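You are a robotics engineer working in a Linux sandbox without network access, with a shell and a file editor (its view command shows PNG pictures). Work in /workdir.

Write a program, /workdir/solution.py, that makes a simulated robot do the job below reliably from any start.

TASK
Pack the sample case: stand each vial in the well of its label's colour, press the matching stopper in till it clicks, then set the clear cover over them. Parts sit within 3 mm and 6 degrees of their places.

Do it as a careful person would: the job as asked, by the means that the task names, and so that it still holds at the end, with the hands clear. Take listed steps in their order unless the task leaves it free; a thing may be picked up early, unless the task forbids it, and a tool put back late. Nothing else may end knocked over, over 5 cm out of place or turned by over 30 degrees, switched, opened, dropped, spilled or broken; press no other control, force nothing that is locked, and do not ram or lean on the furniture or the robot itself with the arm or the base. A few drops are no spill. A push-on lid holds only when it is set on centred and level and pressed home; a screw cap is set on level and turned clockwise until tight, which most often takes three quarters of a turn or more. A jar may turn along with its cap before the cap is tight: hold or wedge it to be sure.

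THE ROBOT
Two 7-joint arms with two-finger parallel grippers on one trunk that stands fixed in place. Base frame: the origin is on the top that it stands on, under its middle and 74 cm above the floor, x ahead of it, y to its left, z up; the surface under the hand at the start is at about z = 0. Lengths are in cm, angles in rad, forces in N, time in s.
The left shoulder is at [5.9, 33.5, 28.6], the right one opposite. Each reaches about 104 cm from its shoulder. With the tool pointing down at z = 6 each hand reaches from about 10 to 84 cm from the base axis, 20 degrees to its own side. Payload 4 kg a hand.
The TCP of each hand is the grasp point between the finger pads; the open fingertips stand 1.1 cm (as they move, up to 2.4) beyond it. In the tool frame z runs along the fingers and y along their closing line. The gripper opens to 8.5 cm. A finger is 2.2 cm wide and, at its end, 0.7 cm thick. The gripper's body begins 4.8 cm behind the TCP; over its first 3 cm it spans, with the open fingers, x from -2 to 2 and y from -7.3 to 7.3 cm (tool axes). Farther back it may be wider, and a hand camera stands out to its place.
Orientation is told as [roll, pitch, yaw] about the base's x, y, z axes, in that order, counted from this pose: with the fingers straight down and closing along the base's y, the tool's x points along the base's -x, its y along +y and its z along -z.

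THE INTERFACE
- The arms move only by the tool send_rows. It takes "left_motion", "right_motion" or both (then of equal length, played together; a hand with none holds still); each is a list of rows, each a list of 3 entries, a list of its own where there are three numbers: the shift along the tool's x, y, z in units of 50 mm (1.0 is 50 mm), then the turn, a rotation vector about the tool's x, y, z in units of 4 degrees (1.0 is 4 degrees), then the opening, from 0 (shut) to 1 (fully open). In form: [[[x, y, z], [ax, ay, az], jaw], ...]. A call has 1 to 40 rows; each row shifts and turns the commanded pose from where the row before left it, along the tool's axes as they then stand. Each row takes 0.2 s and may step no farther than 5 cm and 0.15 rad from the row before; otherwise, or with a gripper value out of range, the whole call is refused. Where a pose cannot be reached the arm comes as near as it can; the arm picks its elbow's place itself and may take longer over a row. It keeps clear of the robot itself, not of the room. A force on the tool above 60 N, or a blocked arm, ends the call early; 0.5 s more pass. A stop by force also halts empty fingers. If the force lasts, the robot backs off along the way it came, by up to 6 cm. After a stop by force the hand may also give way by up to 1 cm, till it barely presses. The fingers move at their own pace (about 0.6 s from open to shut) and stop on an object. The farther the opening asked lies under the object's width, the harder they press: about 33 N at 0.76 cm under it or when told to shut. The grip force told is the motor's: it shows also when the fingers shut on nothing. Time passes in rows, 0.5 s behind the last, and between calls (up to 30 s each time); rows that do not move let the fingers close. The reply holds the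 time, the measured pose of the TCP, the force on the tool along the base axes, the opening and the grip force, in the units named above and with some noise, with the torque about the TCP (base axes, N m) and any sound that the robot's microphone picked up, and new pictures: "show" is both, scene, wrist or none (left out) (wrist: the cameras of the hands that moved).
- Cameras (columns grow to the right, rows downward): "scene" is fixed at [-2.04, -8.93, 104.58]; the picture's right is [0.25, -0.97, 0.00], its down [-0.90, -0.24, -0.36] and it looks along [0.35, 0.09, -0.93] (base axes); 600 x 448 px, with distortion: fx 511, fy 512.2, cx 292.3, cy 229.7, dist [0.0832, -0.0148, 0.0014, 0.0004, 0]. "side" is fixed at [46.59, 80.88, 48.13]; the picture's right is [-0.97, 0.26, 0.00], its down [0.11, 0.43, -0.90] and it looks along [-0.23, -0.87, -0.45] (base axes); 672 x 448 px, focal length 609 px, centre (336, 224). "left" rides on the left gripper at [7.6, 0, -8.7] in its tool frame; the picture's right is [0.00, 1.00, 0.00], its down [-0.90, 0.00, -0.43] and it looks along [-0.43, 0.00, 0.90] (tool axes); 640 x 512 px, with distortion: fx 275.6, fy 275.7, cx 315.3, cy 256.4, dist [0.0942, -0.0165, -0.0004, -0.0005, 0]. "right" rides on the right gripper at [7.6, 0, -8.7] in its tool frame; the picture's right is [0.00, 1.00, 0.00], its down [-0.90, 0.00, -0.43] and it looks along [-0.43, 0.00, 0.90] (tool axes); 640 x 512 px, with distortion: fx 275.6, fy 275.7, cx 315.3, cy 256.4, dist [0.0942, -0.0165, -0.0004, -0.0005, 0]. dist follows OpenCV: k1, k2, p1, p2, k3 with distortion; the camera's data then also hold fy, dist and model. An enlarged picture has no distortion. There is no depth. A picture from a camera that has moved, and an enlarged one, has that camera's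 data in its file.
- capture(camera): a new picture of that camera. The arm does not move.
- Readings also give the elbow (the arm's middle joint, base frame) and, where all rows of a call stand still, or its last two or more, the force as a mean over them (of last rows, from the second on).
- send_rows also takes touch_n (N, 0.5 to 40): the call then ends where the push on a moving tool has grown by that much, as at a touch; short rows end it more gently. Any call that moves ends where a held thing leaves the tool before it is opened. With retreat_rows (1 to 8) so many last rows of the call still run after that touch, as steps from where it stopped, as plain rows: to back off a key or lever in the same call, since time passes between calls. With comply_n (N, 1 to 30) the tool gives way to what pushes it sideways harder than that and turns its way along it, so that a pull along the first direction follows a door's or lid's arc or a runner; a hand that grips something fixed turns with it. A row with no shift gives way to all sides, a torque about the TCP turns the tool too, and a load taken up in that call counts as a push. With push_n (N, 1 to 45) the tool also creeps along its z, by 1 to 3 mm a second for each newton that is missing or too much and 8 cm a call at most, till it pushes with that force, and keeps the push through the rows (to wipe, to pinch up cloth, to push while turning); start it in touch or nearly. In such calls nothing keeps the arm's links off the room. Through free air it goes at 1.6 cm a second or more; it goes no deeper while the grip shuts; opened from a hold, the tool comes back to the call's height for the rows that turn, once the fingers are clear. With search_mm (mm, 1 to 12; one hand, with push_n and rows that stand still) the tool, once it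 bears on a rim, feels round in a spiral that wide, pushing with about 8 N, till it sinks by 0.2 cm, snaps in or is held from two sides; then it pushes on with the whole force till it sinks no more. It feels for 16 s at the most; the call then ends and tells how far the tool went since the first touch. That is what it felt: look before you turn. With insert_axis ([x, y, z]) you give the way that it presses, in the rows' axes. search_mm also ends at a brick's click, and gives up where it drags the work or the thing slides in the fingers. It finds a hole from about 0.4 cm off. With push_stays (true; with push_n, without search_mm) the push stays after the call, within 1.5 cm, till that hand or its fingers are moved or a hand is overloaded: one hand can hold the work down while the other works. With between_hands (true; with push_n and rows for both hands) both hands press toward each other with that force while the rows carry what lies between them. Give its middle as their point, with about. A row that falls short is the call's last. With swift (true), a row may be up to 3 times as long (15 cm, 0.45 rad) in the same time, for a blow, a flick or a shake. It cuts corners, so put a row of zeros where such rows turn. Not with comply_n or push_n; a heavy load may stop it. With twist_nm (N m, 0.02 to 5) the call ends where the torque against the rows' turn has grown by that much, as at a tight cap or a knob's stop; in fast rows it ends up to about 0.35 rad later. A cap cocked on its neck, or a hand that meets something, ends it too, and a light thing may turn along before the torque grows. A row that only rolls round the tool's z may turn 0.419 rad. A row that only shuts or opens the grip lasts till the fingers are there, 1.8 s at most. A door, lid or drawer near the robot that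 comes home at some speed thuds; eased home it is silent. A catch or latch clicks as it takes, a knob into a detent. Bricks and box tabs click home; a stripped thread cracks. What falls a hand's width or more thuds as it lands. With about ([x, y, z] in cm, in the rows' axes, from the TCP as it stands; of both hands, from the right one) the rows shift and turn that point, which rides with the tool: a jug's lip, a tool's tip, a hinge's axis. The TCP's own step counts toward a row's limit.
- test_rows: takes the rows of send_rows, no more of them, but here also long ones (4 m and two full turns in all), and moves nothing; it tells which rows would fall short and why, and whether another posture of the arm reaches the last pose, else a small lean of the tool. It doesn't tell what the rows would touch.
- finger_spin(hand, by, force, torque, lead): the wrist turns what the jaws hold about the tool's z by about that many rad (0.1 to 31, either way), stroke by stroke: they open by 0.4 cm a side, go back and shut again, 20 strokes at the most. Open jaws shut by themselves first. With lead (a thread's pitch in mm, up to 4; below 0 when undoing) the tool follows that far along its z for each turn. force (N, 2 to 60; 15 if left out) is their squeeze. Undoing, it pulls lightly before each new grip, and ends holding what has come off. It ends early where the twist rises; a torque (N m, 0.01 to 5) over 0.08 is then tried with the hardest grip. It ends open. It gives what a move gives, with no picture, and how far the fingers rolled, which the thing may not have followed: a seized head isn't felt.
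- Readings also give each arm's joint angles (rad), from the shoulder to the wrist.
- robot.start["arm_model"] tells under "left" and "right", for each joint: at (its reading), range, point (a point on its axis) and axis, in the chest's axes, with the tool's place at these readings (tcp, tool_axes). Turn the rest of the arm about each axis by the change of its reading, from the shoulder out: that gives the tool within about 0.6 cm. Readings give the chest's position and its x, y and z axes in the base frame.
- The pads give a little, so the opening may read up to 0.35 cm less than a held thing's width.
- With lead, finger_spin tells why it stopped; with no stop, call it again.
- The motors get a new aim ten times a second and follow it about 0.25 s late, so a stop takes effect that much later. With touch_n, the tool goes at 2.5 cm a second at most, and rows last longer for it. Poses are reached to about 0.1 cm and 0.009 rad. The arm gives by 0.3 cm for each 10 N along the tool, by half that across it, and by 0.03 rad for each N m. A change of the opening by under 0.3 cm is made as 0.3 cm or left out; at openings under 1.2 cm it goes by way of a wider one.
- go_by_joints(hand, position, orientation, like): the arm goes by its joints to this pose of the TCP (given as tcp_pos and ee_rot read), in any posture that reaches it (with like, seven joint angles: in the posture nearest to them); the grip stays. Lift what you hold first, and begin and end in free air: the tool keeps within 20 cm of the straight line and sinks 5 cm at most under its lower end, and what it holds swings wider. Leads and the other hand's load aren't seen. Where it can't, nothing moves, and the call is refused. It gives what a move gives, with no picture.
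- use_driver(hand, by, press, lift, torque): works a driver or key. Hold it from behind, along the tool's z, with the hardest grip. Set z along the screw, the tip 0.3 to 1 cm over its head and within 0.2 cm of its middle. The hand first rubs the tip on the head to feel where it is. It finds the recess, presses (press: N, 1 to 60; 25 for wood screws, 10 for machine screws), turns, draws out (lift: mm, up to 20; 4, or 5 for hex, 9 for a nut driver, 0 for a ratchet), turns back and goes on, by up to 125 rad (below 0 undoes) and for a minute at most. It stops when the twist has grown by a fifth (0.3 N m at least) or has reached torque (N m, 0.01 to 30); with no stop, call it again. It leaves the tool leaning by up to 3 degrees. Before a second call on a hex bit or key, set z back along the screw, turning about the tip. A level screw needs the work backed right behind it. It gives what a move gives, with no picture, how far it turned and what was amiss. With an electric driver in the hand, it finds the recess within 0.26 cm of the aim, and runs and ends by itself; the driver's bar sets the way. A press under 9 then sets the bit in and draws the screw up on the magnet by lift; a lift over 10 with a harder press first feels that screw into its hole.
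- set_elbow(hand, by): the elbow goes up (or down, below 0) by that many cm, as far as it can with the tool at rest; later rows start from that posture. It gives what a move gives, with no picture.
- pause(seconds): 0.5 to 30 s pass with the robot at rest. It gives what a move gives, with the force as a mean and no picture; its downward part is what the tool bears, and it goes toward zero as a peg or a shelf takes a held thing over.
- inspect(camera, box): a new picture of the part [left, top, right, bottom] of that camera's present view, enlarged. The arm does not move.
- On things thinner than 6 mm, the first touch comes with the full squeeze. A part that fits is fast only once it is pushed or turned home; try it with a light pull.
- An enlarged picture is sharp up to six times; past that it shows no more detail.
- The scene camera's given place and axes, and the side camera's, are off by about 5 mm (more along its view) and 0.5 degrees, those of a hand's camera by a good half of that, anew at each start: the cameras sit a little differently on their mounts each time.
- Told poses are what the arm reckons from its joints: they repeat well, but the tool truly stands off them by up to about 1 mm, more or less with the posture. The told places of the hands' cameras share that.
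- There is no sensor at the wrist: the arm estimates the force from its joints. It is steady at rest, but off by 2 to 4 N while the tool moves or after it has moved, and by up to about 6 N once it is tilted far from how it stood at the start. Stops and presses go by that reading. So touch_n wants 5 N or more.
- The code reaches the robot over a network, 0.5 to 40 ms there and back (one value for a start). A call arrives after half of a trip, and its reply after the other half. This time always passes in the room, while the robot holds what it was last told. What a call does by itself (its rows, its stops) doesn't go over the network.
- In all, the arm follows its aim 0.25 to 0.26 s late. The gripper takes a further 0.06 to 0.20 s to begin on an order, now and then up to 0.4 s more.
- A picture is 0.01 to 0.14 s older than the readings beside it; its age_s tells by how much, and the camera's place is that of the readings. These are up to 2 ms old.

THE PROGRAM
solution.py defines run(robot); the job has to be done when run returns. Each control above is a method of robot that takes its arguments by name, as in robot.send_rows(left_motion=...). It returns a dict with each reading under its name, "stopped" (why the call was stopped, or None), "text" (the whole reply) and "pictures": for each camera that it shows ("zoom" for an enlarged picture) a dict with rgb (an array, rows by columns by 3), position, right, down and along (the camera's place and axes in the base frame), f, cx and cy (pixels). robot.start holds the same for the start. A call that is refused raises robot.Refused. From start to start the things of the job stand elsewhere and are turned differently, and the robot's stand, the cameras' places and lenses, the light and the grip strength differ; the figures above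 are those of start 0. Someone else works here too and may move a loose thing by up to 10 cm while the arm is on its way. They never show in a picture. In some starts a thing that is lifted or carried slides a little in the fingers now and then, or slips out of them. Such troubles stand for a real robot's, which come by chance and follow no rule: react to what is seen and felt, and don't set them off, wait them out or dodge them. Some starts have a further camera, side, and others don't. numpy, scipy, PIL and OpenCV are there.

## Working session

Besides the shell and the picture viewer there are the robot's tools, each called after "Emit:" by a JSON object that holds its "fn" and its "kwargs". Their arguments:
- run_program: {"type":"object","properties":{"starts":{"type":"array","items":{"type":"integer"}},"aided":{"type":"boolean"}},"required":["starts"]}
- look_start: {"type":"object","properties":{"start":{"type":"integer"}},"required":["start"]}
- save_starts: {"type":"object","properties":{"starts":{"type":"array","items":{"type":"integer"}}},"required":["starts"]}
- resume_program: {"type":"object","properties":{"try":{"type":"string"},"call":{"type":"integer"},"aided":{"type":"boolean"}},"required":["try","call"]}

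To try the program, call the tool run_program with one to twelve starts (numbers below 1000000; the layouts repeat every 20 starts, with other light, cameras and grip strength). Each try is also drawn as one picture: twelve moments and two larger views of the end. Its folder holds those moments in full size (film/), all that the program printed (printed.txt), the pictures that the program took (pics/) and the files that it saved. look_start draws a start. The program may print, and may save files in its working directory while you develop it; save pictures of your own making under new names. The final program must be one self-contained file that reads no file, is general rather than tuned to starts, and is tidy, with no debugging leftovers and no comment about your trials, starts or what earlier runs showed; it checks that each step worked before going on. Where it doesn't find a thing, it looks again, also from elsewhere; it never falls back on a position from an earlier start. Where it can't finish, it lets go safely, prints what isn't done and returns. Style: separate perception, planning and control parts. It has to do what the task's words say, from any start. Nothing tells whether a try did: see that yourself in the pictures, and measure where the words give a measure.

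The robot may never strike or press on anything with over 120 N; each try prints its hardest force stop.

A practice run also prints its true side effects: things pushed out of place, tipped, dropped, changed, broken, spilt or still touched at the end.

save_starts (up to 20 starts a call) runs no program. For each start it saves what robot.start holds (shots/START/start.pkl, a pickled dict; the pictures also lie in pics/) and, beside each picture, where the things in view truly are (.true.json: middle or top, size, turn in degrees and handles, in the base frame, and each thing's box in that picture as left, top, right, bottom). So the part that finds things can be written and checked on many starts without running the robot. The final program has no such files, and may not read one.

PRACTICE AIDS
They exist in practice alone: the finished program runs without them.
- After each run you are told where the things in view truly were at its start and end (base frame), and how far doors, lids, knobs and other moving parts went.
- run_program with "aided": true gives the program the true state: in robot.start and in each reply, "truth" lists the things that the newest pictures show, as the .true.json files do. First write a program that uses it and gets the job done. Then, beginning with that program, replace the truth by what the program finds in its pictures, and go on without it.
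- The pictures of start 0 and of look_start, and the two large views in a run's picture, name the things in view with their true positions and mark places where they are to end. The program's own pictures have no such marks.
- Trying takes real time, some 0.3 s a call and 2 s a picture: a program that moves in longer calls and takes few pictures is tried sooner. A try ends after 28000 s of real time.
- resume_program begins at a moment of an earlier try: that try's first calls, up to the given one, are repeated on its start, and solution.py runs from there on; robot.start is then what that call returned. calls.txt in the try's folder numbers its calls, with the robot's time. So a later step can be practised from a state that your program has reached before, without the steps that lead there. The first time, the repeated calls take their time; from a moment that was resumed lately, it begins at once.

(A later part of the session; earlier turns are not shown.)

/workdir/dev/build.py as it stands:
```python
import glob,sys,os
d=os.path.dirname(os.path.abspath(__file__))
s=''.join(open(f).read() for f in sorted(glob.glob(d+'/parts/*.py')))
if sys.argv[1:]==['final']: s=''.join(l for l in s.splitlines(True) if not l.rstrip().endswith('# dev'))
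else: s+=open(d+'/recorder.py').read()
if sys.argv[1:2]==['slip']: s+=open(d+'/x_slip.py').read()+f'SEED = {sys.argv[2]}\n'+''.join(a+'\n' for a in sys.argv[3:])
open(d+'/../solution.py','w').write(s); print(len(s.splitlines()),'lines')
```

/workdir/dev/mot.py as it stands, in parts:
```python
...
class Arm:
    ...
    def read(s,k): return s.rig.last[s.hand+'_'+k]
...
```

```bash
cd /workdir; sed -n 150,195p dev/parts/50_task.py; cat dev/parts/20_parts.py
```

```text
        """Look closely at a place from three sides, and add the part that is there."""
        arm, space, views = self.arm_for(kind, middle), self.scene.space(), []

        def telling(pose):
            eye = pose.place(CAMERA_SEAT)
            fresh = all(unit(eye - middle) @ unit(view.camera.p - middle) < 0.93 for view in views)
            return fresh and space.in_sight(eye, middle) and arm.foresee(pose).sees(middle)

        nearby = sorted(self.lookouts[arm], key=lambda pose: np.linalg.norm(pose.place(CAMERA_SEAT) - middle))[:100]
        for twist in sorted((1.7, 3.1, 4.5), reverse=arm.twist > np.pi):
            with suppress(Setback):
                poses = filter(telling, chain(viewpoints(arm.reach, middle, twist, 22, slant=0.5), nearby))
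                views.append(self.pilot.look_from(arm, poses, closely_at=middle))
        frame, support = best_posture(views, kind, middle) if views else (None, 0.0)
        print("  examine", len(views), views and (frame.place(MIDDLES[kind] * UP).round(2), frame.axis.round(2)), round(support, 1))  # dev
        if support > LEAST_SUPPORT:
            evidence = [misfits] + [m for m in (part_misfits(view, kind, frame) for view in views) if m is not None]
            part = Part(kind, frame, evidence)
            part.frame = frame if part.fallen else about(kind, frame.place(MIDDLES[kind] * UP), UP)
            self.scene.add(part)
            print("found", kind, [(COLOURS[i], round(float(part.misfits[i]), 1)) for i in part.misfits.argsort()[:2]])  # dev

    @staticmethod
    def locate(part, views):
        """Find a loose part again, about where it was, in close views; the last of them is new."""
        view = views[-1]
        if part.fallen:
            frame = refine_body(views, part.kind, part.frame)
            print("  relocate", (frame.p - part.frame.p).round(2), frame.axis.round(2), round(body_match(view, part.kind, frame), 2))  # dev
            if body_match(view, part.kind, frame) < 0.35:
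                raise Setback(f"the {part} is not where it was")
            part.frame = Frame(part.frame.p + frame.place(MIDDLES[part.kind] * UP)
                               - part.frame.place(MIDDLES[part.kind] * UP), part.frame.R)
            return
        match, foot = (search_standing(view, part.kind, part.frame.p, 1.0, least=0.35) or [(0.0, part.frame.p)])[0]
        shifted = np.linalg.norm(foot - part.frame.p) > 0.6
        if match < (0.6 if shifted else 0.35):
            raise Setback(f"the {part} is not where it was")
        agreeing = [view] if shifted else views
        foot = refine_standing(agreeing, part.kind, foot)
        print("  locate", foot.round(2), round(match, 2), len(agreeing))  # dev
        part.frame = turn_cover(agreeing, foot) if part.kind == "cover" else Frame(foot)

    def track_case(self, arm, view):
        """Update the case's place from a view, or from higher up if need be; tells how far it had moved."""
        scene, before = self.scene, self.scene.case

# -------------------------------------------------------------------------------------- round parts

# The drum that shows best on each round part: radius, lower and upper end, radius of the upper end.
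DRUMS = {"vial": (1.205, *LABEL, 1.205), "stopper": (1.262, 0.79, STOPPER_HEIGHT, TOP_RADIUS),
         "cover": (KNOB_RADIUS, 7.27, 9.18, 0.95)}


def facing(eye, feet, axis, radius):
    """Axes across a drum, the first toward the eye, and half the angle of the side that the eye sees."""
    across = eye - feet
    across = across - (across @ axis)[..., None] * axis
    distance = np.maximum(np.linalg.norm(across, axis=-1, keepdims=True), radius * 1.05)
    return unit(across), np.cross(axis, unit(across)), np.arccos(radius / distance)


def drum_outline(kind, eye, feet, axis=UP, detail=1):
    """The upper end of a part's drum, the near half of its lower end, and its two flanks."""
    radius, low, high, top_radius = DRUMS[kind]
    u, v, half = facing(eye, feet, axis, radius)
    top = full_turn(14 * detail) if kind != "cover" else np.linspace(1.5, 4.8, 10 * detail)
    curves = [circle(feet + high * axis, top_radius, u, v, top),
              circle(feet + low * axis, radius, u, v, half * np.linspace(-0.9, 0.9, 8 * detail))]
    for height in np.linspace(low, high, (4 if kind == "vial" else 2) * detail + 2)[1:-1]:
        points = circle(feet + height * axis, radius, u, v, half * np.array([-1, 1]))[0]
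        curves.append((points, np.broadcast_to(axis, points.shape)))
    return joined(curves)


def paint_points(kind, eye, frame):
    """Points that show a part's own colour."""
    radius, low, high, _ = DRUMS[kind]
    u, v, half = facing(eye, frame.p, frame.axis, radius)
    if kind == "vial":
        middles = frame.p + np.linspace(low + 0.4, high - 0.4, 6)[:, None] * frame.axis
        return circle(middles, radius, u, v, half * np.linspace(-0.65, 0.65, 9))[0].reshape(-1, 3)
    return joined([circle(frame.p + high * frame.axis, r, u, v, full_turn(12)) for r in (0.35, 0.75)])[0]


def part_match(view, kind, frame):
    return float(view.match(*drum_outline(kind, view.camera.p, frame.p, frame.axis, detail=2)))


def refine_standing(views, kind, foot):
    """Fit a standing part's foot; only several views can tell its height."""
    def outlines(foot):
        return [(view, *drum_outline(kind, view.camera.p, foot, detail=3)) for view in views]

    return fit(outlines, foot, (0.5, 0.5, 0.1 if len(views) == 1 else 0.5), (2.5, 1.5))


def search_standing(view, kind, centre, reach, least=0.45):
    """The feet of what looks like a standing part round centre, with their matches, the best first."""
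    grid, seen = ground_grid(view, centre, centre[2] + DRUMS[kind][2], 0.2, reach)
    feet = grid - DRUMS[kind][2] * UP
    scores = np.zeros(seen.shape)
    scores[seen] = match_many(view, lambda at: drum_outline(kind, view.camera.p, at), feet[seen])
    peaks = (scores == ndimage.maximum_filter(scores, 7)) & (scores > least - 0.1)
    feet = [refine_standing([view], kind, foot) for foot in feet[peaks][np.argsort(-scores[peaks])[:24]]]
    found = [(part_match(view, kind, Frame(foot)), foot) for foot in feet]
    return sorted((entry for entry in found if entry[0] > least), key=lambda entry: -entry[0])


# -------------------------------------------------------------------------------------- fallen parts

# The narrower drum under the first: a vial's contents, a stopper's plug. Its last radius is the lower end's.
NECKS = {"vial": (1.0, 0.2, LABEL[0], 1.0), "stopper": (1.0, 0.0, PLUG_HEIGHT, 0.9)}
MIDDLES = {"vial": VIAL_HEIGHT / 2, "stopper": STOPPER_HEIGHT / 2}
LEAST_SUPPORT = 3.8


def about(kind, middle, axis):
    """The frame of a part with this middle and axis."""
    return along(axis, middle - MIDDLES[kind] * unit(axis))


def body_edges(kind, eye, spacing):
    """The rims and flanks of both of a part's drums, in its own frame, with the eye given in that frame."""
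    radius, low, high, top_radius = DRUMS[kind]
    _, bottom, _, bottom_radius = NECKS[kind]
    curves = [level_circles(z * UP, (r,), int(2 * np.pi * r / spacing))
              for r, z in ((top_radius, high), (radius, low), (bottom_radius, bottom))]
    for r, start, end, _ in (DRUMS[kind], NECKS[kind]):
        u, v, half = facing(eye, np.zeros(3), UP, r)
        heights = np.linspace(start, end, 2 * int((end - start) / spacing) + 1)[1::2]
        points = circle(heights[:, None] * UP, r, u, v, half * np.array([-1, 1]))[0].reshape(-1, 3)
        curves.append((points, np.broadcast_to(UP, points.shape)))
    return joined(curves)


def body_outline(kind, eye, frame, spacing=0.38):
    """The edges of a part that show from the eye, whichever way it lies, in the part's frame."""
    eye = frame.local(eye)
    points, tangents = body_edges(kind, eye, spacing)
    rays = unit(eye - points)
    ahead = points + np.array([0.15, 0.4, 0.8, 1.3, 2.0, 2.8])[:, None, None] * rays
    shows = np.abs((rays * tangents).sum(1)) < 0.9
    for radius, low, high, _ in (DRUMS[kind], NECKS[kind]):
        within = np.hypot(ahead[..., 0], ahead[..., 1]) < radius - 0.04
        shows &= ~(within & (low < ahead[..., 2]) & (ahead[..., 2] < high)).any(0)
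    return points[shows], tangents[shows]


def placed(frame, outline):
    return frame.place(outline[0]), outline[1] @ frame.R.T


def body_match(view, kind, frame):
    return float(view.match(*placed(frame, body_outline(kind, view.camera.p, frame, 0.15))))


def body_support(views, kind, frame, shifts=np.zeros((1, 3))):
    """How many cm of edges speak for a part in this frame, less those that speak against it, at each shift."""
    support = 0.0
    for view in views:
        points, tangents = placed(frame, body_outline(kind, view.camera.p, frame, 0.2))
        support += 0.2 * len(points) * (view.match(points + shifts[:, None], tangents) - 0.3)
    return support / len(views)


def refine_body(views, kind, frame, height_spread=0.1):
    """Fit a part's place and the way that it points."""
    middle = frame @ Frame(MIDDLES[kind] * UP)

    def moved(q):
        axes = middle.R @ Rotation.from_rotvec((*q[3:], 0.0)).as_matrix()
        return Frame(middle.p + q[:3] - MIDDLES[kind] * axes[:, 2], axes)

    def outlines(q):
        return [(view, *placed(moved(q), shape)) for view, shape in zip(views, shapes)]

    shapes = [body_outline(kind, view.camera.p, frame, 0.15) for view in views]
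    return moved(fit(outlines, np.zeros(5), (0.5, 0.5, height_spread, 0.2, 0.2), (3.0, 2.0, 1.5)))


def resting_height(kind, axis):
    """How high a part's middle is over what it rests on."""
    return MIDDLES[kind] if abs(axis[2]) > 0.7 else GRIP_WIDTHS[kind] / 2


def leaning_axes(leans, count):
    return [np.sin(lean) * heading(yaw) + np.cos(lean) * UP for lean in leans for yaw in full_turn(count)]


def best_posture(views, kind, middle):
    """The frame of the part that is about at middle, whichever way it points, and its support."""
    steps = np.linspace(-0.75, 0.75, 11)
    shifts = np.array(list(product(steps, steps, steps[1:-1:2])))
    rough = []
    for axis in [UP, -UP] + leaning_axes((1.25, 1.57), 30) + leaning_axes((0.4, 0.8, 1.9, 2.3, 2.7), 12):
        frame = about(kind, middle, axis)
        support = body_support(views, kind, frame, shifts)
        rough.append((support.max(), Frame(frame.p + shifts[support.argmax()], frame.R)))
    rough.sort(key=lambda entry: -entry[0])
    frames = [refine_body(views, kind, frame, 0.5) for _, frame in rough[:14]]
    return max(((frame, body_support(views, kind, frame)[0]) for frame in frames), key=lambda entry: entry[1])


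def search_bodies(view, kind, floor):
    """The frames of what looks like a part in any posture, the best first; floor(places) tells what it rests on."""
    grid, seen = ground_grid(view, view.camera.p, 0.0, 0.25, 29)
    grid[..., 2] = floor(grid)
    axes = [UP, -UP] + leaning_axes((np.pi / 2,), 24 if kind == "vial" else 12)
    scores = np.zeros(seen.shape + (len(axes),), np.float32)
    for row, column in product(range(0, len(grid), 20), repeat=2):
        tile = np.s_[row:row + 20, column:column + 20]
        places = grid[tile][seen[tile]]
        for index, axis in enumerate(axes if len(places) else []):
            frame = about(kind, places.mean(0) + resting_height(kind, axis) * UP, axis)
            points, tangents = placed(frame, body_outline(kind, view.camera.p, frame))
            scores[tile][seen[tile], index] = view.match(points + (places - places.mean(0))[:, None], tangents)
    best = scores.max(-1)
    peaks = (best == ndimage.maximum_filter(best, 7)) & (best > 0.42)
    frames = []
    for peak in np.argwhere(peaks)[np.argsort(-best[peaks])[:40]]:
        axis = axes[scores[tuple(peak)].argmax()]
        frames.append(refine_body([view], kind, about(kind, grid[tuple(peak)] + resting_height(kind, axis) * UP, axis)))
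    matches = [body_match(view, kind, frame) for frame in frames]
    return [frames[index] for index in np.argsort(matches)[::-1] if matches[index] > 0.56]


# -------------------------------------------------------------------------------------- colours

COLOURS = ("red", "orange", "yellow", "green", "blue", "purple", "white", "black")
HUES = np.array([2.0, 22.0, 46.0, 131.0, 221.0, 272.0])         # degrees
HUE_SPREADS = np.array([5.0, 5.0, 5.0, 14.0, 9.0, 11.0])
LEAST_SATURATIONS = np.array([0.42, 0.42, 0.42, 0.27, 0.27, 0.27])
WRONG_COLOUR = 9.0                                              # a misfit above this rules a colour out


def saturation_of(rgb):
    return np.ptp(rgb) / (rgb.max() + 0.15)


def colour_misfits(rgb, lightness):
    """How badly each of COLOURS fits; lightness is about 1.3 for white and 0.4 for black."""
    hue = cv2.cvtColor(np.float32([[rgb]]), cv2.COLOR_RGB2HSV)[0, 0, 0]
    saturation = saturation_of(rgb)
    vivid = (wrap(hue - HUES, 360) / HUE_SPREADS) ** 2 + (np.maximum(LEAST_SATURATIONS - saturation, 0) / 0.05) ** 2
    shade = np.maximum(np.log([1.0 / lightness, lightness / 0.68]), 0) / 0.1
    return np.concatenate([vivid, shade ** 2 + (max(saturation - 0.16, 0) / 0.05) ** 2])


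def part_misfits(view, kind, frame):
    """The colour misfits of a part in a view, or None where its colour doesn't show."""
    rgb = view.colour(paint_points(kind, view.camera.p, frame))
    ground = view.colour(level_circles(frame.p, (2.4, 3.0), 16)[0])
    steep = unit(view.camera.p - frame.place(DRUMS[kind][2] * UP)) @ frame.axis > np.cos(0.25)
    if rgb is None or (kind == "vial" and steep):
        return None
    contrast = 1.0 if ground is None else rgb.mean() / ground.mean()
    upright = abs(frame.axis[2])
    light = 0.95 - 0.37 * upright if kind == "vial" else 0.85 + 0.15 * upright      # steep faces catch less
    return colour_misfits(rgb, np.sqrt(rgb.mean() * contrast) / light)


def read_rings(views, case):
    """The white ring's colour in these views, and each colour's well (None if a ring is unclear)."""
    seen = np.array([[np.full(3, np.nan) if rgb is None else rgb for rgb in ring_colours(view, case)]
                     for view in views])
    if np.isnan(seen).all(0).any():
        return None, None
    rings = np.nanmedian(seen, axis=0)
    white = rings[rings.min(1).argmax()]
    misfits = np.array([colour_misfits(rgb, 1.2 * rgb.mean()) for rgb in rings / white])
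    colours, wells = linear_sum_assignment(misfits.T)
    if misfits[wells, colours].max() > 2 * WRONG_COLOUR:
        return None, None
    return white * views[0].white, dict(zip(COLOURS, wells))


# -------------------------------------------------------------------------------------- the cover

LEAST_SHARPNESS = 0.08


def is_knob_coloured(view, foot):
    """Whether the cover with its middle at foot would have a dark, colourless knob."""
    rgb = view.colour(paint_points("cover", view.camera.p, Frame(foot)))
    return rgb is not None and rgb.mean() < 0.75 and saturation_of(rgb) < 0.28


def cover_lines(shifts):
    """The level edges of the cover in its own frame, each moved outward by shifts.

    Gives points of shape (edges, shifts, along, 3) and each edge's direction. Long edges come in halves.
    """
    lines, directions = [], []
    for (inset, height), side in product(((0.0, COVER_SIZE[2]), (COVER_WALL / 2, 0.0)), (1, -1)):
        for along, middle in ((0, -4.7), (0, 4.7), (1, 0.0)):
            points = np.full((len(shifts), 48, 3), height)
            points[..., along] = middle + np.linspace(-4.6, 4.6, 48)
            points[..., 1 - along] = side * (COVER_SIZE[1 - along] / 2 - inset + shifts[:, None])
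            lines.append(points)
            directions.append(np.eye(3)[along])
    return np.array(lines), np.array(directions)[:, None, None]


def cover_sharpness(views, cover, slack):
    """How much of the pictures' faint edges runs along the cover's edges, within slack of them."""
    points, directions = cover_lines(np.arange(-slack, slack + 0.01, 0.05))
    total = 0.0
    for view in views:
        pixels, normals = view.project_edges(cover.place(points), directions @ cover.R.T)
        steps = (sample(view.faint_edges, pixels) * normals).sum(-1) * sample(view.clear, pixels)
        total += (steps.mean(-1) ** 2).mean()
    return total / len(views)


def best_of(measure, values):
    """The value at which the measure peaks, found between the values that were tried."""
    scores = np.array([measure(value) for value in values])
    middle = int(np.clip(scores.argmax(), 2, len(values) - 3))
    curve, slope, _ = np.polyfit(values[middle - 2:middle + 3] - values[middle], scores[middle - 2:middle + 3], 2)
    step = values[1] - values[0]
    return values[middle] + np.clip(-slope / (2 * curve), -2 * step, 2 * step) if curve < 0 else values[scores.argmax()]


def turn_cover(views, foot):
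    """The frame of the cover that stands with its middle at foot."""
    yaw = best_of(lambda yaw: cover_sharpness(views, Frame(foot, turned(yaw)), 0.2), np.arange(0, np.pi, 0.02))
    yaw = best_of(lambda yaw: cover_sharpness(views, Frame(foot, turned(yaw)), 0.4),
                  yaw + np.linspace(-0.04, 0.04, 17))
    return Frame(foot, turned(yaw))


# -------------------------------------------------------------------------------------- parts in the hand

def slid(kind, grip, change):
    """A grip is a held part's frame in the tool's. This is it after a shift (3) and a tilt (1) between the pads."""
    pivot = Frame(grip.place(GRIP_HEIGHTS[kind] * UP))
    return Frame(pivot.p + change[:3], turned(0.0, -change[3])) @ pivot.inverse() @ grip


def search_grip(view, tool, kind, grip):
    """Look for the held part all over the pads, in case it has slid."""
    shifts = np.array([(x, 0.0, z) for x in np.arange(-1.0, 1.01, 0.1) for z in np.arange(-1.0, 2.01, 0.1)])
    best = (-np.inf, None)
    for tilt in np.arange(-0.5, 0.51, 0.05):
        frame = tool @ slid(kind, grip, (0, 0, 0, tilt))
        if unit(view.camera.p - frame.place(HEIGHTS[kind] * UP)) @ frame.axis > np.cos(0.4) and abs(tilt) > 0.01:
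            continue
        scores = view.match(*drum_outline(kind, view.camera.p, frame.p + shifts @ tool.R.T, frame.axis, detail=2))
        scores = scores - 0.15 * np.linalg.norm(shifts, axis=1) - 0.4 * abs(tilt)
        if scores.max() > best[0]:
            best = (scores.max(), np.append(shifts[scores.argmax()], tilt))
    return slid(kind, grip, best[1])


def refine_grip(view, tool, kind, grip):
    """Fit the grip to an enlarged view of the fingers; gives it and its match."""
    def outlines(change):
        frame = tool @ slid(kind, grip, change)
        return [(view, *drum_outline(kind, view.camera.p, frame.p, frame.axis, detail=6))]

    found = slid(kind, grip, fit(outlines, np.zeros(4), (0.25, 0.15, 0.25, 0.06), (14.0, 9.0, 6.0, 3.5)))
    return found, part_match(view, kind, tool @ found)


def refine_cover_grip(view, tool, grip):
    """The round knob doesn't tell how the cover is spun in the hand: take that from the cover's edges."""
    def spun(angle):
        return grip @ Frame((0, 0, 0), turned(angle))

    return spun(best_of(lambda angle: cover_sharpness([view], tool @ spun(angle), 0.4), np.linspace(-0.06, 0.06, 25)))


# -------------------------------------------------------------------------------------- the survey

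@dataclass
class Sighting:
    """Something that looks like a standing part in one view."""
    view: View
    kind: str
    foot: np.ndarray
    match: float

    @property
    def slant(self):
        """How far the foot would be misjudged for each cm that the part's height is."""
        ray = self.view.camera.p - self.foot - DRUMS[self.kind][2] * UP
        return ray[:2] / ray[2]

    def lies_on(self, kind, frame):
        """Whether it is only a look at that part."""
        return in_line(self.view, self.foot + DRUMS[self.kind][2] * UP, kind, frame)


def in_line(view, point, kind, frame):
    """Whether the ray to a point meets the drum of a part."""
    drum = frame.place(np.linspace(*DRUMS[kind][1:3], 5)[:, None] * UP)
    return np.linalg.norm(np.cross(drum - view.camera.p, unit(point - view.camera.p)), axis=1).min() < 1.0


class Survey:
    """Collects sightings. A part counts as found once two views from apart put it at the same place."""

    def __init__(self, kinds):
        self.kinds = kinds
        self.sightings, self.unexplained = [], []

    def add(self, view):
        below = np.append(view.camera.p[:2], 0.6 * TRAY_FLOOR)
        self.sightings += [Sighting(view, kind, foot, match) for kind in self.kinds
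                           for match, foot in search_standing(view, kind, below, 33)
                           if kind != "cover" or is_knob_coloured(view, foot)]

    def keep_to(self, kinds):
        self.kinds = kinds
        self.sightings = [s for s in self.sightings if s.kind in kinds]

    def _agreeing(self, sightings):
        """The best group of sightings that agree on a place, or None."""
        groups = []
        for first in sightings:
            group = {id(s.view): s for s in sightings[::-1]
                     if s.kind == first.kind and np.linalg.norm(s.foot[:2] - first.foot[:2]) < 0.6}.values()
            seconds = [s.match for s in group if np.linalg.norm(s.slant - first.slant) > 0.3]
            if seconds and first.match + max(seconds) > 1.15:
                groups.append((first.match + max(seconds) + 0.1 * min(len(group), 4), list(group)))
        return max(groups, key=lambda entry: entry[0])[1] if groups else None

    def findings(self, known):
        """Yields kind, frame and colour misfits (a list) of what stands about beside the known (kind, frame)."""
        left = [s for s in self.sightings if not any(s.lies_on(*part) for part in known)]
        while group := self._agreeing(left):
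            kind, views = group[0].kind, [s.view for s in group]
            frame = Frame(refine_standing(views, kind, np.mean([s.foot for s in group], axis=0)))
            left = [s for s in left if not s.lies_on(kind, frame) and not any(s is other for other in group)]
            misfits = [m for m in (part_misfits(view, kind, frame) for view in views) if m is not None]
            if kind == "cover":
                frame = turn_cover(views, frame.p)
                if max(s.match for s in group) > 0.85 and cover_sharpness(views, frame, 0.2) > LEAST_SHARPNESS:
                    yield kind, frame, []
            elif misfits and np.median(misfits, axis=0).min() < WRONG_COLOUR:
                yield kind, frame, misfits
        self.unexplained = left

    def leads(self, kinds):
        """Where the last two views showed something that is worth another look."""
        recent = list(dict.fromkeys(s.view for s in self.sightings))[-2:]
        return [s.foot for s in self.unexplained if s.kind in kinds and s.match > 0.65 and s.view in recent]
```

```bash
cd /workdir; tail -4 solution.py; ls runs | tail -8; cat dev/parts/30_plan.py | sed -n 1,200p
```

```text
Packer.choose = _choosing
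SEED = 7
DROPS={"vial":1,"stopper":2,"cover":0}
MOVE_COVER=lambda p: p[1] > -12
017_start92
017_start98
018_start61
018_start64
018_start70
018_start89
018_start95
018_start96

# ======================================================================================
# Planning: what stands where, and which poses and routes keep clear of it
# ======================================================================================

CRUISE_FLOOR = 10.4       # while travelling, hand and load stay above this: higher than any part stands
TRAY_RIM = 1.15           # and the fingertips go no lower than this, where they can help it
WALL_GAP = 17.0           # no wall is this near to where the parts have been laid out
STRAY_GAP = 0.6           # a hand may go this far past a part that has strayed
ELBOW_ROOM = 4.0          # the elbow keeps this far within the bounds, as it strays in a turn
STRAIGHT_WRIST = 0.3      # a wrist that is bent less than this may flip over
LONGEST_ROW, WIDEST_TURN = 4.4, 0.135
ATTEMPTS = 9              # at each part

TABLE = np.array([(x, y, STOPPER_HEIGHT) for x in np.arange(-8, 61, 3.0) for y in np.arange(-75, 76, 3.0)])
KINDS = {"vial": COLOURS, "stopper": COLOURS, "cover": ("clear",)}       # in the order of packing


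@dataclass(eq=False)
class Part:
    kind: str
    frame: Frame              # where it is; for a part in the hand, where it was taken from
    evidence: list            # its colour misfits in each look at it
    colour: str = "clear"
    clicked: bool = False

    def __str__(self):
        return f"{self.colour} {self.kind}"

    @property
    def fallen(self):
        return self.kind != "cover" and self.frame.axis[2] < 0.97

    @property
    def misfits(self):
        return np.median(np.minimum(self.evidence, 30.0), axis=0)


class Scene:
    """What is known of the case and its parts."""

    def __init__(self, shoulders, hands):
        self.stand = stand_solids([shoulder[:2] for shoulder in shoulders])
        self.case = None
        self.wells = None
        self.loose, self.packed = [], []
        self.attempts = Counter()                                  # by each part's name
        self.blocked = set()                                       # parts that no hand gets to, as things stand
        self.grasps = []                                           # those that have been tried
        self.bare = np.zeros(len(TABLE), bool)                     # where the table has been seen to be flat
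        self.bounds = np.array([(-7.0, -55.0), (59.0, 55.0)])      # where a hand is clear of the walls
        self.widen(hands, 8.0)

    def widen(self, places, margin):
        places = np.array(places).reshape(-1, 3)[:, :2]
        corners = np.concatenate([self.bounds, places - margin, places + margin])
        self.bounds = np.array([corners.min(0), corners.max(0)])

    def add(self, part, wall_gap=0.0):
        self.loose.append(part)
        self.widen([part.frame.p], wall_gap)
        self.widen(part_skin(part.kind, part.frame), STRAY_GAP)

    def wanted(self, kind):
        """The colours of this kind that are not packed yet."""
        return [c for c in KINDS[kind] if not any((part.kind, part.colour) == (kind, c) for part in self.packed)]

    def named(self, kind):
        """Share out the wanted colours among the loose parts of a kind; gives those that got one that fits."""
        parts, colours = [part for part in self.loose if part.kind == kind], self.wanted(kind)
        if kind == "cover" or not parts:
            return parts[:len(colours)]
        misfits = np.array([part.misfits[[COLOURS.index(colour) for colour in colours]] for part in parts])
        named = []
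        for row, column in zip(*linear_sum_assignment(misfits)):
            parts[row].colour = colours[column]
            named += [parts[row]] * bool(misfits[row, column] < 2 * WRONG_COLOUR)
        return named

    def unfound(self, kind):
        """The colours of this kind that are neither packed nor known to stand about."""
        found = [part.colour for part in self.named(kind)]
        return [colour for colour in self.wanted(kind) if colour not in found]

    def forget_unnamed(self, kind):
        named = self.named(kind)
        self.loose = [part for part in self.loose if part.kind != kind or part in named]

    def ready_for(self, part):
        """Whether all is packed that has to go in before this part."""
        if part.kind == "cover":
            return not self.wanted("stopper")
        return part.kind == "vial" or part.colour not in self.wanted("vial")

    def due(self, kind):
        """The loose parts of a kind that may be packed now and have not been given up."""
        return [part for part in self.named(kind) if self.ready_for(part) and self.attempts[str(part)] < ATTEMPTS]

    def times_tried(self, grasp):
        return sum(np.linalg.norm(grasp.p - old.p) < 2 and np.trace(grasp.R.T @ old.R) > 2.8 for old in self.grasps)

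    def seat(self, part):
        """The part's frame when it is packed."""
        if part.kind == "cover":
            return raised(self.case, CASE_LEDGE)
        height = CASE_LEDGE + (VIAL_HEIGHT - PLUG_HEIGHT if part.kind == "stopper" else 0.0)
        return Frame(well_centres(self.case, height)[self.wells[part.colour]])

    def contents(self):
        return [(part.kind, self.case.inverse() @ part.frame) for part in self.packed if part.kind != "cover"]

    def move_case(self, case):
        self.case = case
        for part in self.packed:
            part.frame = self.seat(part)

    def case_solids(self):
        """The case with all that is packed."""
        return [] if self.case is None else part_solids("case", self.case) + solids_of(self.packed)

    def floor(self, places):
        """The height of what a fallen part would rest on at these places."""
        height = np.full(places.shape[:-1], TRAY_FLOOR / 2)
        tops = [(self.case, CASE_SIZE)] + [(part.frame, COVER_SIZE) for part in self.loose if part.kind == "cover"]
        for frame, size in tops:
            height[(np.abs(frame.local(places)[..., :2]) < np.array(size[:2]) / 2).all(-1)] = frame.p[2] + size[2]
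        return height

    def behind_stand(self, view):
        """The view with the robot's stand blanked."""
        return view.without(self.stand, above=STOPPER_HEIGHT + 0.8)

    def space(self, but=None, further=()):
        loose = solids_of(part for part in self.loose if part is not but)
        return Space(self.stand + self.case_solids() + loose + list(further), self.bounds)


def solids_of(parts):
    return [solid for part in parts for solid in part_solids(part.kind, part.frame)]


def tool_frame(position, yaw, tilt=0.0):
    return Frame(position, turned(yaw, tilt) @ TOOL_DOWN)


def tilt_of(tool):
    return np.arctan2(-tool.axis @ heading(tool.yaw), -tool.axis[2])


def raised(frame, by):
    return Frame(frame.p + by * UP, frame.R)


def straight(start, goal, step=3.0):
    """Frames along the straight way from start to goal."""
    turn = Rotation.from_matrix(goal.R @ start.R.T).as_rotvec()
    count = int(max(np.linalg.norm(goal.p - start.p) / step, np.linalg.norm(turn) / WIDEST_TURN)) + 1
    return [Frame(start.p + share * (goal.p - start.p), Rotation.from_rotvec(share * turn).as_matrix() @ start.R)
            for share in np.linspace(0, 1, count + 1)[1:]]


@lru_cache(maxsize=None)
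def hand_skin(opening):
    """Points on the hand, in the tool's frame."""
    tool = Frame((0, 0, 0))
    solids = finger_solids(tool, opening) + housing_solids(tool)
    return np.concatenate([solid.skin(np.clip(solid.half.max() / 2, 0.75, 2.4)) for solid in solids])


def part_skin(kind, frame):
    return np.concatenate([solid.skin(0.9) for solid in part_solids(kind, frame)])


class Space:
    """The room that is left for one hand."""

    def __init__(self, solids, bounds):
        self.solids = solids
        self.low, self.high = bounds

    def leeway(self, point):
        """How far a point is within the bounds."""
        return min(*(point[:2] - self.low), *(self.high - point[:2]))

    def clearance(self, tool, skin):
        """The least distance from these points of the tool to anything, up to 3 cm."""
        points = tool.place(skin)
        low, high = points.min(0), points.max(0)
        least = min(3.0, self.leeway(low), self.leeway(high))
        for solid in self.solids:
            gap = np.linalg.norm(solid.frame.p - np.clip(solid.frame.p, low, high)) - np.linalg.norm(solid.half)
            if gap < least:
                least = min(least, solid.distance(points).min())
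        return least

    def in_sight(self, eye, point):
        ray = point + np.arange(2.0, 14.0, 0.7)[:, None] * unit(eye - point)
        return all(solid.distance(ray).min() > 0.7 for solid in self.solids)
```

```bash
cd /workdir; cp -r dev/parts dev/parts_v6; python3 dev/build.py slip 7 'DROPS={"vial":1,"stopper":2,"cover":0}'; python3 -c "import ast;ast.parse(open('solution.py').read())"; grep -h "found stopper" runs/018_start96/log.txt | head -12; grep -h "found stopper" runs/015_start58/log.txt | head -12
```

```text
2190 lines
[13] found stopper [ 29.96 -16.29   0.31] -0.0 [('green', 0.0), ('red', 30.0)]
[13] found stopper [ 36.7  -10.36  -0.05] -0.0 [('red', 0.0), ('orange', 15.2)]
[17] found stopper [ 13.42 -16.18  -0.07] -0.0 [('orange', 0.0), ('red', 16.5)]
[21] found stopper [ 30.36 -23.87   0.48] -0.0 [('yellow', 0.0), ('orange', 24.4)]
[21] found stopper [ 31.25 -28.73   0.58] -0.0 [('blue', 0.0), ('purple', 20.2)]
[21] found stopper [ 24.38 -35.17   0.37] -0.0 [('black', 0.0), ('purple', 29.4)]
[21] found stopper [  4.45 -24.88   0.08] -0.0 [('white', 0.0), ('blue', 27.2)]
[21] found stopper [ 11.63 -26.3    0.01] -0.0 [('purple', 0.2), ('blue', 26.6)]
[325] found stopper [('black', 0.0), ('blue', 24.0)]
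[452] found stopper [('purple', 0.2), ('blue', 26.7)]
[510] found stopper [('purple', 0.2), ('blue', 26.4)]
[14] found stopper [ 28.39 -28.83   0.24] -0.0 [('green', 0.0), ('black', 30.0)]
[14] found stopper [ 19.87 -28.18   0.4 ] -0.0 [('purple', 0.0), ('black', 28.5)]
[23] found stopper [ 28.11 -45.65   0.49] -0.0 [('yellow', 0.1), ('orange', 25.6)]
[23] found stopper [ 29.23 -39.86   0.46] -0.0 [('red', 0.8), ('orange', 23.5)]
[23] found stopper [ 20.95 -36.9    0.5 ] -0.0 [('orange', 0.1), ('red', 14.6)]
[23] found stopper [  7.39 -42.59  -0.  ] -0.0 [('black', 0.0), ('blue', 28.2)]
[23] found stopper [ 27.41 -52.05  -0.05] -0.0 [('blue', 0.0), ('purple', 21.7)]
[23] found stopper [  9.91 -25.84   0.13] -0.0 [('black', 0.0), ('green', 26.8)]
[41] found stopper [  7.63 -23.98  -0.01] -0.0 [('white', 0.0), ('blue', 20.5)]
[364] found stopper [('orange', 0.0), ('red', 16.0)]
[430] found stopper [('black', 0.0), ('red', 30.0)]
[457] found stopper [('black', 0.0), ('white', 26.6)]
```

Emit:
{"fn": "run_program", "kwargs": {"starts": [64,84,25,47,33,51], "aided": true}}

```text
start 64: the program ran to its end; ended at 989 s after 617 calls; force stops 0; side effects: none; picture: runs/019_start64/film.png
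truly, at the start (base frame, cm): sample case middle [29.4, 2.4, 1.6], turned -170.0 degrees; black vial middle [46.2, 23.6, 3.2], turned 104.0 degrees; yellow vial middle [36.3, 41.8, 3.2], turned 174.0 degrees; green vial middle [38.2, 36.1, 3.2], turned -28.0 degrees; red vial middle [48.5, 28.4, 3.2], turned 68.0 degrees; purple vial middle [31.4, 26.0, 3.2], turned -14.0 degrees; orange vial middle [49.9, 34.2, 3.2], turned -161.0 degrees; white vial middle [42.6, 29.7, 3.2], turned 35.0 degrees; blue vial middle [37.8, 26.0, 3.2], turned 115.0 degrees; case cover middle [42.5, -22.5, 5.0], turned -90.0 degrees; black stopper middle [14.8, -30.9, 1.0], turned -61.0 degrees; yellow stopper middle [32.1, -31.9, 1.4], turned -80.0 degrees; green stopper middle [51.9, -13.8, 1.0], turned 1.0 degrees; red stopper middle [33.7, -12.2, 1.4], turned -154.0 degrees; purple stopper middle [14.9, -13.9, 1.0], turned 94.0 degrees; orange stopper middle [29.0, -15.8, 1.4], turned 38.0 degrees
truly, at the end (base frame, cm): sample case middle [29.4, 2.5, 1.6], turned -170.0 degrees; black vial middle [36.7, 1.4, 4.0], turned -107.0 degrees; yellow vial middle [32.1, 0.6, 4.0], turned 64.0 degrees; green vial middle [27.6, -0.2, 4.0], turned -67.0 degrees; red vial middle [23.0, -0.9, 4.0], turned 99.0 degrees; purple vial middle [35.8, 5.9, 4.0], turned -65.0 degrees; orange vial middle [31.3, 5.2, 4.0], turned 139.0 degrees; white vial middle [26.8, 4.3, 4.0], turned -31.0 degrees; blue vial middle [22.2, 3.5, 4.0], turned 175.0 degrees; case cover middle [29.5, 2.6, 5.8], turned -170.0 degrees; black stopper middle [36.7, 1.4, 6.9], turned -133.0 degrees; yellow stopper middle [32.1, 0.6, 6.9], turned -145.0 degrees; green stopper middle [27.6, -0.2, 6.9], turned 51.0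 degrees; red stopper middle [23.0, -0.9, 6.9], turned -124.0 degrees; purple stopper middle [35.8, 5.9, 6.9], turned -166.0 degrees; orange stopper middle [31.3, 5.2, 6.9], turned 58.0 degrees
[90] Setback: the left arm was stopped on its way (practice drop of black vial).
[207] Setback: the white vial is not where it was.
[343] Setback: the right arm was stopped on its way (practice drop of yellow stopper).
[471] Setback: the left arm was stopped on its way (practice drop of black stopper).
[617] Done: the case is packed and covered.
real 919 calls 617

start 84: the program ran to its end; ended at 789 s after 521 calls; force stops 0; side effects: none; picture: runs/019_start84/film.png
truly, at the start (base frame, cm): sample case middle [29.4, 2.4, 1.6], turned -170.0 degrees; black vial middle [46.2, 23.6, 3.2], turned 104.0 degrees; yellow vial middle [36.3, 41.8, 3.2], turned 174.0 degrees; green vial middle [38.2, 36.1, 3.2], turned -28.0 degrees; red vial middle [48.5, 28.4, 3.2], turned 68.0 degrees; purple vial middle [31.4, 26.0, 3.2], turned -14.0 degrees; orange vial middle [49.9, 34.2, 3.2], turned -161.0 degrees; white vial middle [42.6, 29.7, 3.2], turned 35.0 degrees; blue vial middle [37.8, 26.0, 3.2], turned 115.0 degrees; case cover middle [42.5, -22.5, 5.0], turned -90.0 degrees; black stopper middle [14.8, -30.9, 1.0], turned -61.0 degrees; yellow stopper middle [32.1, -31.9, 1.4], turned -80.0 degrees; green stopper middle [51.9, -13.8, 1.0], turned 1.0 degrees; red stopper middle [33.7, -12.2, 1.4], turned -154.0 degrees; purple stopper middle [14.9, -13.9, 1.0], turned 94.0 degrees; orange stopper middle [29.0, -15.8, 1.4], turned 38.0 degrees
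truly, at the end (base frame, cm): sample case middle [29.4, 2.5, 1.6], turned -170.0 degrees; black vial middle [36.6, 1.3, 4.0], turned -56.0 degrees; yellow vial middle [32.1, 0.7, 4.0], turned 104.0 degrees; green vial middle [27.6, -0.2, 4.0], turned -100.0 degrees; red vial middle [23.0, -0.9, 4.0], turned 88.0 degrees; purple vial middle [35.8, 6.0, 4.0], turned -74.0 degrees; orange vial middle [31.4, 5.1, 4.0], turned 129.0 degrees; white vial middle [26.8, 4.3, 4.0], turned -5.0 degrees; blue vial middle [22.3, 3.5, 4.0], turned 174.0 degrees; case cover middle [29.4, 2.6, 5.8], turned 10.0 degrees; black stopper middle [36.6, 1.3, 6.9], turned 168.0 degrees; yellow stopper middle [32.1, 0.7, 6.9], turned -20.0 degrees; green stopper middle [27.6, -0.2, 6.9], turned -58.0 degrees; red stopper middle [23.0, -0.9, 6.9], turned -116.0 degrees; purple stopper middle [35.8, 6.0, 6.9], turned -156.0 degrees; orange stopper middle [31.4, 5.1, 6.9], turned 57.0 degrees
[127] Setback: the left arm was stopped on its way (practice drop of green vial).
[217] Setback: the right arm was stopped on its way (practice drop of red stopper).
[342] Setback: the right arm was stopped on its way (practice drop of green stopper).
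[521] Done: the case is packed and covered.
real 800 calls 521

start 25: the program ran to its end; ended at 348 s after 166 calls; force stops 0; side effects: none; picture: runs/019_start25/film.png
truly, at the start (base frame, cm): sample case middle [34.1, -1.6, 1.6], turned -176.0 degrees; black vial middle [41.0, 24.0, 3.2], turned 123.0 degrees; yellow vial middle [27.5, 28.6, 3.2], turned -88.0 degrees; green vial middle [37.6, 35.1, 3.2], turned 2.0 degrees; red vial middle [29.9, 36.6, 3.2], turned -173.0 degrees; purple vial middle [30.7, 17.2, 3.2], turned -5.0 degrees; orange vial middle [36.4, 26.8, 3.2], turned -73.0 degrees; white vial middle [41.6, 16.2, 3.2], turned -141.0 degrees; blue vial middle [42.2, 32.0, 3.2], turned -25.0 degrees; case cover middle [39.6, -32.1, 5.0], turned -85.0 degrees; black stopper middle [25.3, -38.6, 1.4], turned -99.0 degrees; yellow stopper middle [30.5, -41.3, 1.4], turned -85.0 degrees; green stopper middle [29.2, -24.5, 1.4], turned -85.0 degrees; red stopper middle [29.6, -30.1, 1.4], turned -85.0 degrees; purple stopper middle [11.7, -20.7, 1.0], turned -121.0 degrees; orange stopper middle [23.5, -45.2, 1.4], turned 31.0 degrees
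truly, at the end (base frame, cm): sample case middle [34.1, -1.5, 1.6], turned -176.0 degrees; black vial middle [51.9, 9.0, 2.8], turned 75.0 degrees; yellow vial middle [27.5, 28.6, 3.2], turned -88.0 degrees; green vial middle [37.6, 35.1, 3.2], turned 2.0 degrees; red vial middle [29.9, 36.6, 3.2], turned -173.0 degrees; purple vial middle [40.9, 1.3, 4.0], turned -84.0 degrees; orange vial middle [36.4, 26.8, 3.2], turned -73.0 degrees; white vial middle [31.7, 0.6, 4.0], turned -120.0 degrees; blue vial middle [42.2, 32.0, 3.2], turned -25.0 degrees; case cover middle [39.6, -32.1, 5.0], turned -85.0 degrees; black stopper middle [25.3, -38.6, 1.4], turned -99.0 degrees; yellow stopper middle [30.5, -41.3, 1.4], turned -85.0 degrees; green stopper middle [29.2, -24.5, 1.4], turned -85.0 degrees; red stopper middle [29.6, -30.1, 1.4], turned -85.0 degrees; purple stopper middle [11.7, -20.7, 1.0], turned -121.0 degrees; orange stopper middle [23.5, -45.2, 1.4], turned 31.0 degrees
[83] Setback: the left arm was stopped on its way.
[152] Setback: no hand gets to the yellow vial.
[154] Setback: no hand gets to the orange vial.
[156] Setback: no hand gets to the blue vial.
[158] Setback: no hand gets to the green vial.
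[160] Setback: no hand gets to the red vial.
[162] Setback: no hand gets to the black vial.
[162] Setback: no hand gets to the white stopper.
[164] Setback: no hand gets to the purple stopper.
[164] Trying again: the left arm found no way.
[164] Trying again: the left arm found no way.
[166] Not done: red vial, orange vial, yellow vial, green vial, blue vial, black vial, red stopper, orange stopper, 
real 408 calls 166

start 47: the program ran to its end; ended at 919 s after 580 calls; force stops 0; side effects: none; picture: runs/019_start47/film.png
truly, at the start (base frame, cm): sample case middle [38.7, 2.9, 1.6], turned -28.0 degrees; black vial middle [43.9, 23.4, 3.2], turned 133.0 degrees; yellow vial middle [45.5, 33.3, 3.2], turned -53.0 degrees; green vial middle [39.2, 33.1, 3.2], turned -105.0 degrees; red vial middle [33.2, 39.9, 3.2], turned 99.0 degrees; purple vial middle [31.0, 44.8, 3.2], turned -53.0 degrees; orange vial middle [33.7, 32.2, 3.2], turned -41.0 degrees; white vial middle [33.1, 27.2, 3.2], turned 172.0 degrees; blue vial middle [38.0, 25.5, 3.2], turned 99.0 degrees; case cover middle [42.5, -22.5, 5.0], turned -90.0 degrees; black stopper middle [25.6, -10.6, 1.4], turned 176.0 degrees; yellow stopper middle [33.8, -31.8, 1.4], turned -128.0 degrees; green stopper middle [51.5, -16.3, 1.0], turned 168.0 degrees; red stopper middle [34.4, -21.1, 1.4], turned 116.0 degrees; purple stopper middle [17.7, -13.5, 1.0], turned -151.0 degrees; orange stopper middle [16.0, -19.8, 1.0], turned -90.0 degrees
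truly, at the end (base frame, cm): sample case middle [38.7, 2.9, 1.6], turned -28.0 degrees; black vial middle [33.7, 8.2, 4.0], turned 55.0 degrees; yellow vial middle [37.8, 6.0, 4.0], turned -93.0 degrees; green vial middle [41.9, 3.8, 4.0], turned 156.0 degrees; red vial middle [46.0, 1.7, 4.0], turned -32.0 degrees; purple vial middle [31.6, 4.1, 4.0], turned -53.0 degrees; orange vial middle [35.7, 2.0, 4.0], turned -1.0 degrees; white vial middle [39.7, -0.3, 4.0], turned 142.0 degrees; blue vial middle [43.8, -2.4, 4.0], turned 160.0 degrees; case cover middle [38.8, 2.9, 5.8], turned -28.0 degrees; black stopper middle [33.7, 8.2, 6.9], turned 152.0 degrees; yellow stopper middle [37.8, 6.0, 6.9], turned -17.0 degrees; green stopper middle [41.9, 3.8, 6.9], turned -157.0 degrees; red stopper middle [46.0, 1.7, 6.9], turned -37.0 degrees; purple stopper middle [31.6, 4.1, 6.9], turned 159.0 degrees; orange stopper middle [35.7, 2.0, 6.9], turned -36.0 degrees
[76] Setback: the left arm was stopped on its way (practice drop of black vial).
[216] Setback: the right arm was stopped on its way (practice drop of black stopper).
[351] Setback: the left arm was stopped on its way (practice drop of orange stopper).
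[580] Done: the case is packed and covered.
real 897 calls 580

start 33: the program ran to its end; ended at 802 s after 549 calls; force stops 0; side effects: none; picture: runs/019_start33/film.png
truly, at the start (base frame, cm): sample case middle [37.8, -1.1, 1.6], turned -18.0 degrees; black vial middle [37.1, 26.2, 3.2], turned 41.0 degrees; yellow vial middle [33.5, 23.9, 3.2], turned 18.0 degrees; green vial middle [43.9, 37.3, 3.2], turned 110.0 degrees; red vial middle [35.2, 32.8, 3.2], turned 9.0 degrees; purple vial middle [39.6, 40.4, 3.2], turned -126.0 degrees; orange vial middle [47.4, 34.0, 3.2], turned 158.0 degrees; white vial middle [44.5, 18.7, 3.2], turned 84.0 degrees; blue vial middle [35.4, 38.1, 3.2], turned -10.0 degrees; case cover middle [44.6, -28.6, 5.0], turned -93.0 degrees; black stopper middle [12.8, -22.2, 1.0], turned -158.0 degrees; yellow stopper middle [34.4, -36.5, 1.4], turned -93.0 degrees; green stopper middle [35.3, -19.7, 1.4], turned -93.0 degrees; red stopper middle [35.0, -25.3, 1.4], turned -93.0 degrees; purple stopper middle [20.8, -16.4, 1.0], turned -1.0 degrees; orange stopper middle [20.0, -21.9, 1.0], turned -46.0 degrees
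truly, at the end (base frame, cm): sample case middle [37.8, -1.1, 1.6], turned -18.0 degrees; black vial middle [32.0, 3.2, 4.0], turned -58.0 degrees; yellow vial middle [36.4, 1.7, 4.0], turned -22.0 degrees; green vial middle [40.8, 0.4, 4.0], turned 40.0 degrees; red vial middle [45.1, -1.1, 4.0], turned 149.0 degrees; purple vial middle [30.6, -1.2, 4.0], turned -86.0 degrees; orange vial middle [35.0, -2.7, 4.0], turned -102.0 degrees; white vial middle [39.4, -4.0, 4.0], turned 54.0 degrees; blue vial middle [43.7, -5.5, 4.0], turned 141.0 degrees; case cover middle [37.9, -1.0, 5.8], turned -18.0 degrees; black stopper middle [32.0, 3.2, 6.9], turned 141.0 degrees; yellow stopper middle [36.4, 1.7, 6.9], turned -42.0 degrees; green stopper middle [40.8, 0.4, 6.9], turned 72.0 degrees; red stopper middle [45.1, -1.1, 6.9], turned 116.0 degrees; purple stopper middle [30.6, -1.2, 6.9], turned -81.0 degrees; orange stopper middle [35.0, -2.7, 6.9], turned -15.0 degrees
[161] Setback: the left arm was stopped on its way (practice drop of orange vial).
[226] Setback: the right arm was stopped on its way (practice drop of green stopper).
[333] Setback: the right arm was stopped on its way (practice drop of purple stopper).
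[371] Setback: the orange stopper is not where it was.
[549] Done: the case is packed and covered.
real 782 calls 549

start 51: the program ran to its end; ended at 1034 s after 640 calls; force stops 0; side effects: none; picture: runs/019_start51/film.png
truly, at the start (base frame, cm): sample case middle [37.2, -5.3, 1.6], turned -33.0 degrees; black vial middle [41.2, 15.9, 3.2], turned 11.0 degrees; yellow vial middle [35.3, 27.8, 3.2], turned -94.0 degrees; green vial middle [35.7, 13.8, 3.2], turned -76.0 degrees; red vial middle [34.8, 19.2, 3.2], turned 98.0 degrees; purple vial middle [31.3, 12.8, 3.2], turned 1.0 degrees; orange vial middle [45.9, 19.4, 3.2], turned 101.0 degrees; white vial middle [45.9, 32.2, 3.2], turned 77.0 degrees; blue vial middle [46.0, 25.9, 3.2], turned 172.0 degrees; case cover middle [43.0, -30.6, 5.0], turned -92.0 degrees; black stopper middle [26.9, -27.7, 1.4], turned -125.0 degrees; yellow stopper middle [33.4, -42.4, 1.4], turned -53.0 degrees; green stopper middle [33.4, -22.0, 1.4], turned -92.0 degrees; red stopper middle [33.2, -27.6, 1.4], turned -92.0 degrees; purple stopper middle [15.4, -28.0, 1.0], turned 45.0 degrees; orange stopper middle [16.8, -40.6, 1.0], turned 92.0 degrees
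truly, at the end (base frame, cm): sample case middle [37.2, -5.2, 1.6], turned -33.0 degrees; black vial middle [32.7, 0.5, 4.0], turned -69.0 degrees; yellow vial middle [36.5, -2.0, 4.0], turned 137.0 degrees; green vial middle [40.4, -4.6, 4.0], turned -55.0 degrees; red vial middle [44.2, -7.0, 4.0], turned -112.0 degrees; purple vial middle [30.2, -3.5, 4.0], turned 51.0 degrees; orange vial middle [34.1, -5.9, 4.0], turned 161.0 degrees; white vial middle [37.9, -8.5, 4.0], turned 27.0 degrees; blue vial middle [41.8, -10.9, 4.0], turned -128.0 degrees; case cover middle [37.3, -5.2, 5.8], turned -33.0 degrees; black stopper middle [32.7, 0.5, 6.9], turned 58.0 degrees; yellow stopper middle [36.5, -2.0, 6.9], turned -103.0 degrees; green stopper middle [40.4, -4.6, 6.9], turned -132.0 degrees; red stopper middle [44.2, -7.0, 6.9], turned -174.0 degrees; purple stopper middle [30.2, -3.5, 6.9], turned 26.0 degrees; orange stopper middle [34.1, -5.9, 6.9], turned 92.0 degrees
[56] Setback: the left arm was stopped on its way (practice drop of green vial).
[297] Setback: the right arm was stopped on its way (practice drop of black stopper).
[433] Setback: the left arm was stopped on its way (practice drop of red stopper).
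[640] Done: the case is packed and covered.
real 1029 calls 640
```

```bash
cd /workdir; cat dev/story.sh; bash dev/story.sh runs/019_start25 70 166 | cut -c1-220 | head -90; cat runs/019_start25/calls.txt | sed -n 138,170p | cut -c1-200
```

```text
#!/bin/bash
# story.sh RUN FROM TO
cd /workdir
awk -F'[][]' -v a=$2 -v b=$3 '$2>=a && $2<=b' runs/$1/log.txt | grep -v -E "elbow|  -> | locate|case \[|seated \(|push|heard|touch \[.{0,14}-?0\.[0-2]|grip |look |found|practice drop" | sed -e 's/array//g; s/  */ /g' | cut -c1-130
138 224.4 s send_rows
139 225.9 s send_rows
140 225.9 s test_rows
141 230.6 s send_rows
142 230.6 s capture
143 236.2 s test_rows
144 239.5 s send_rows
145 239.5 s inspect
146 246.5 s go_by_joints
147 246.5 s test_rows
148 249.0 s send_rows
149 257.8 s test_rows
150 260.3 s send_rows
151 269.8 s test_rows
152 272.3 s send_rows
153 280.2 s test_rows
154 282.7 s send_rows
155 290.5 s test_rows
156 293.0 s send_rows
157 301.0 s test_rows
158 303.5 s send_rows
159 311.3 s test_rows
160 313.8 s send_rows
161 322.0 s test_rows
162 324.5 s send_rows
163 334.6 s test_rows
164 337.7 s send_rows
165 345.8 s test_rows
166 348.3 s send_rowsawk: fatal: cannot open file `runs/runs/019_start25/log.txt' for reading: No such file or directory
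```

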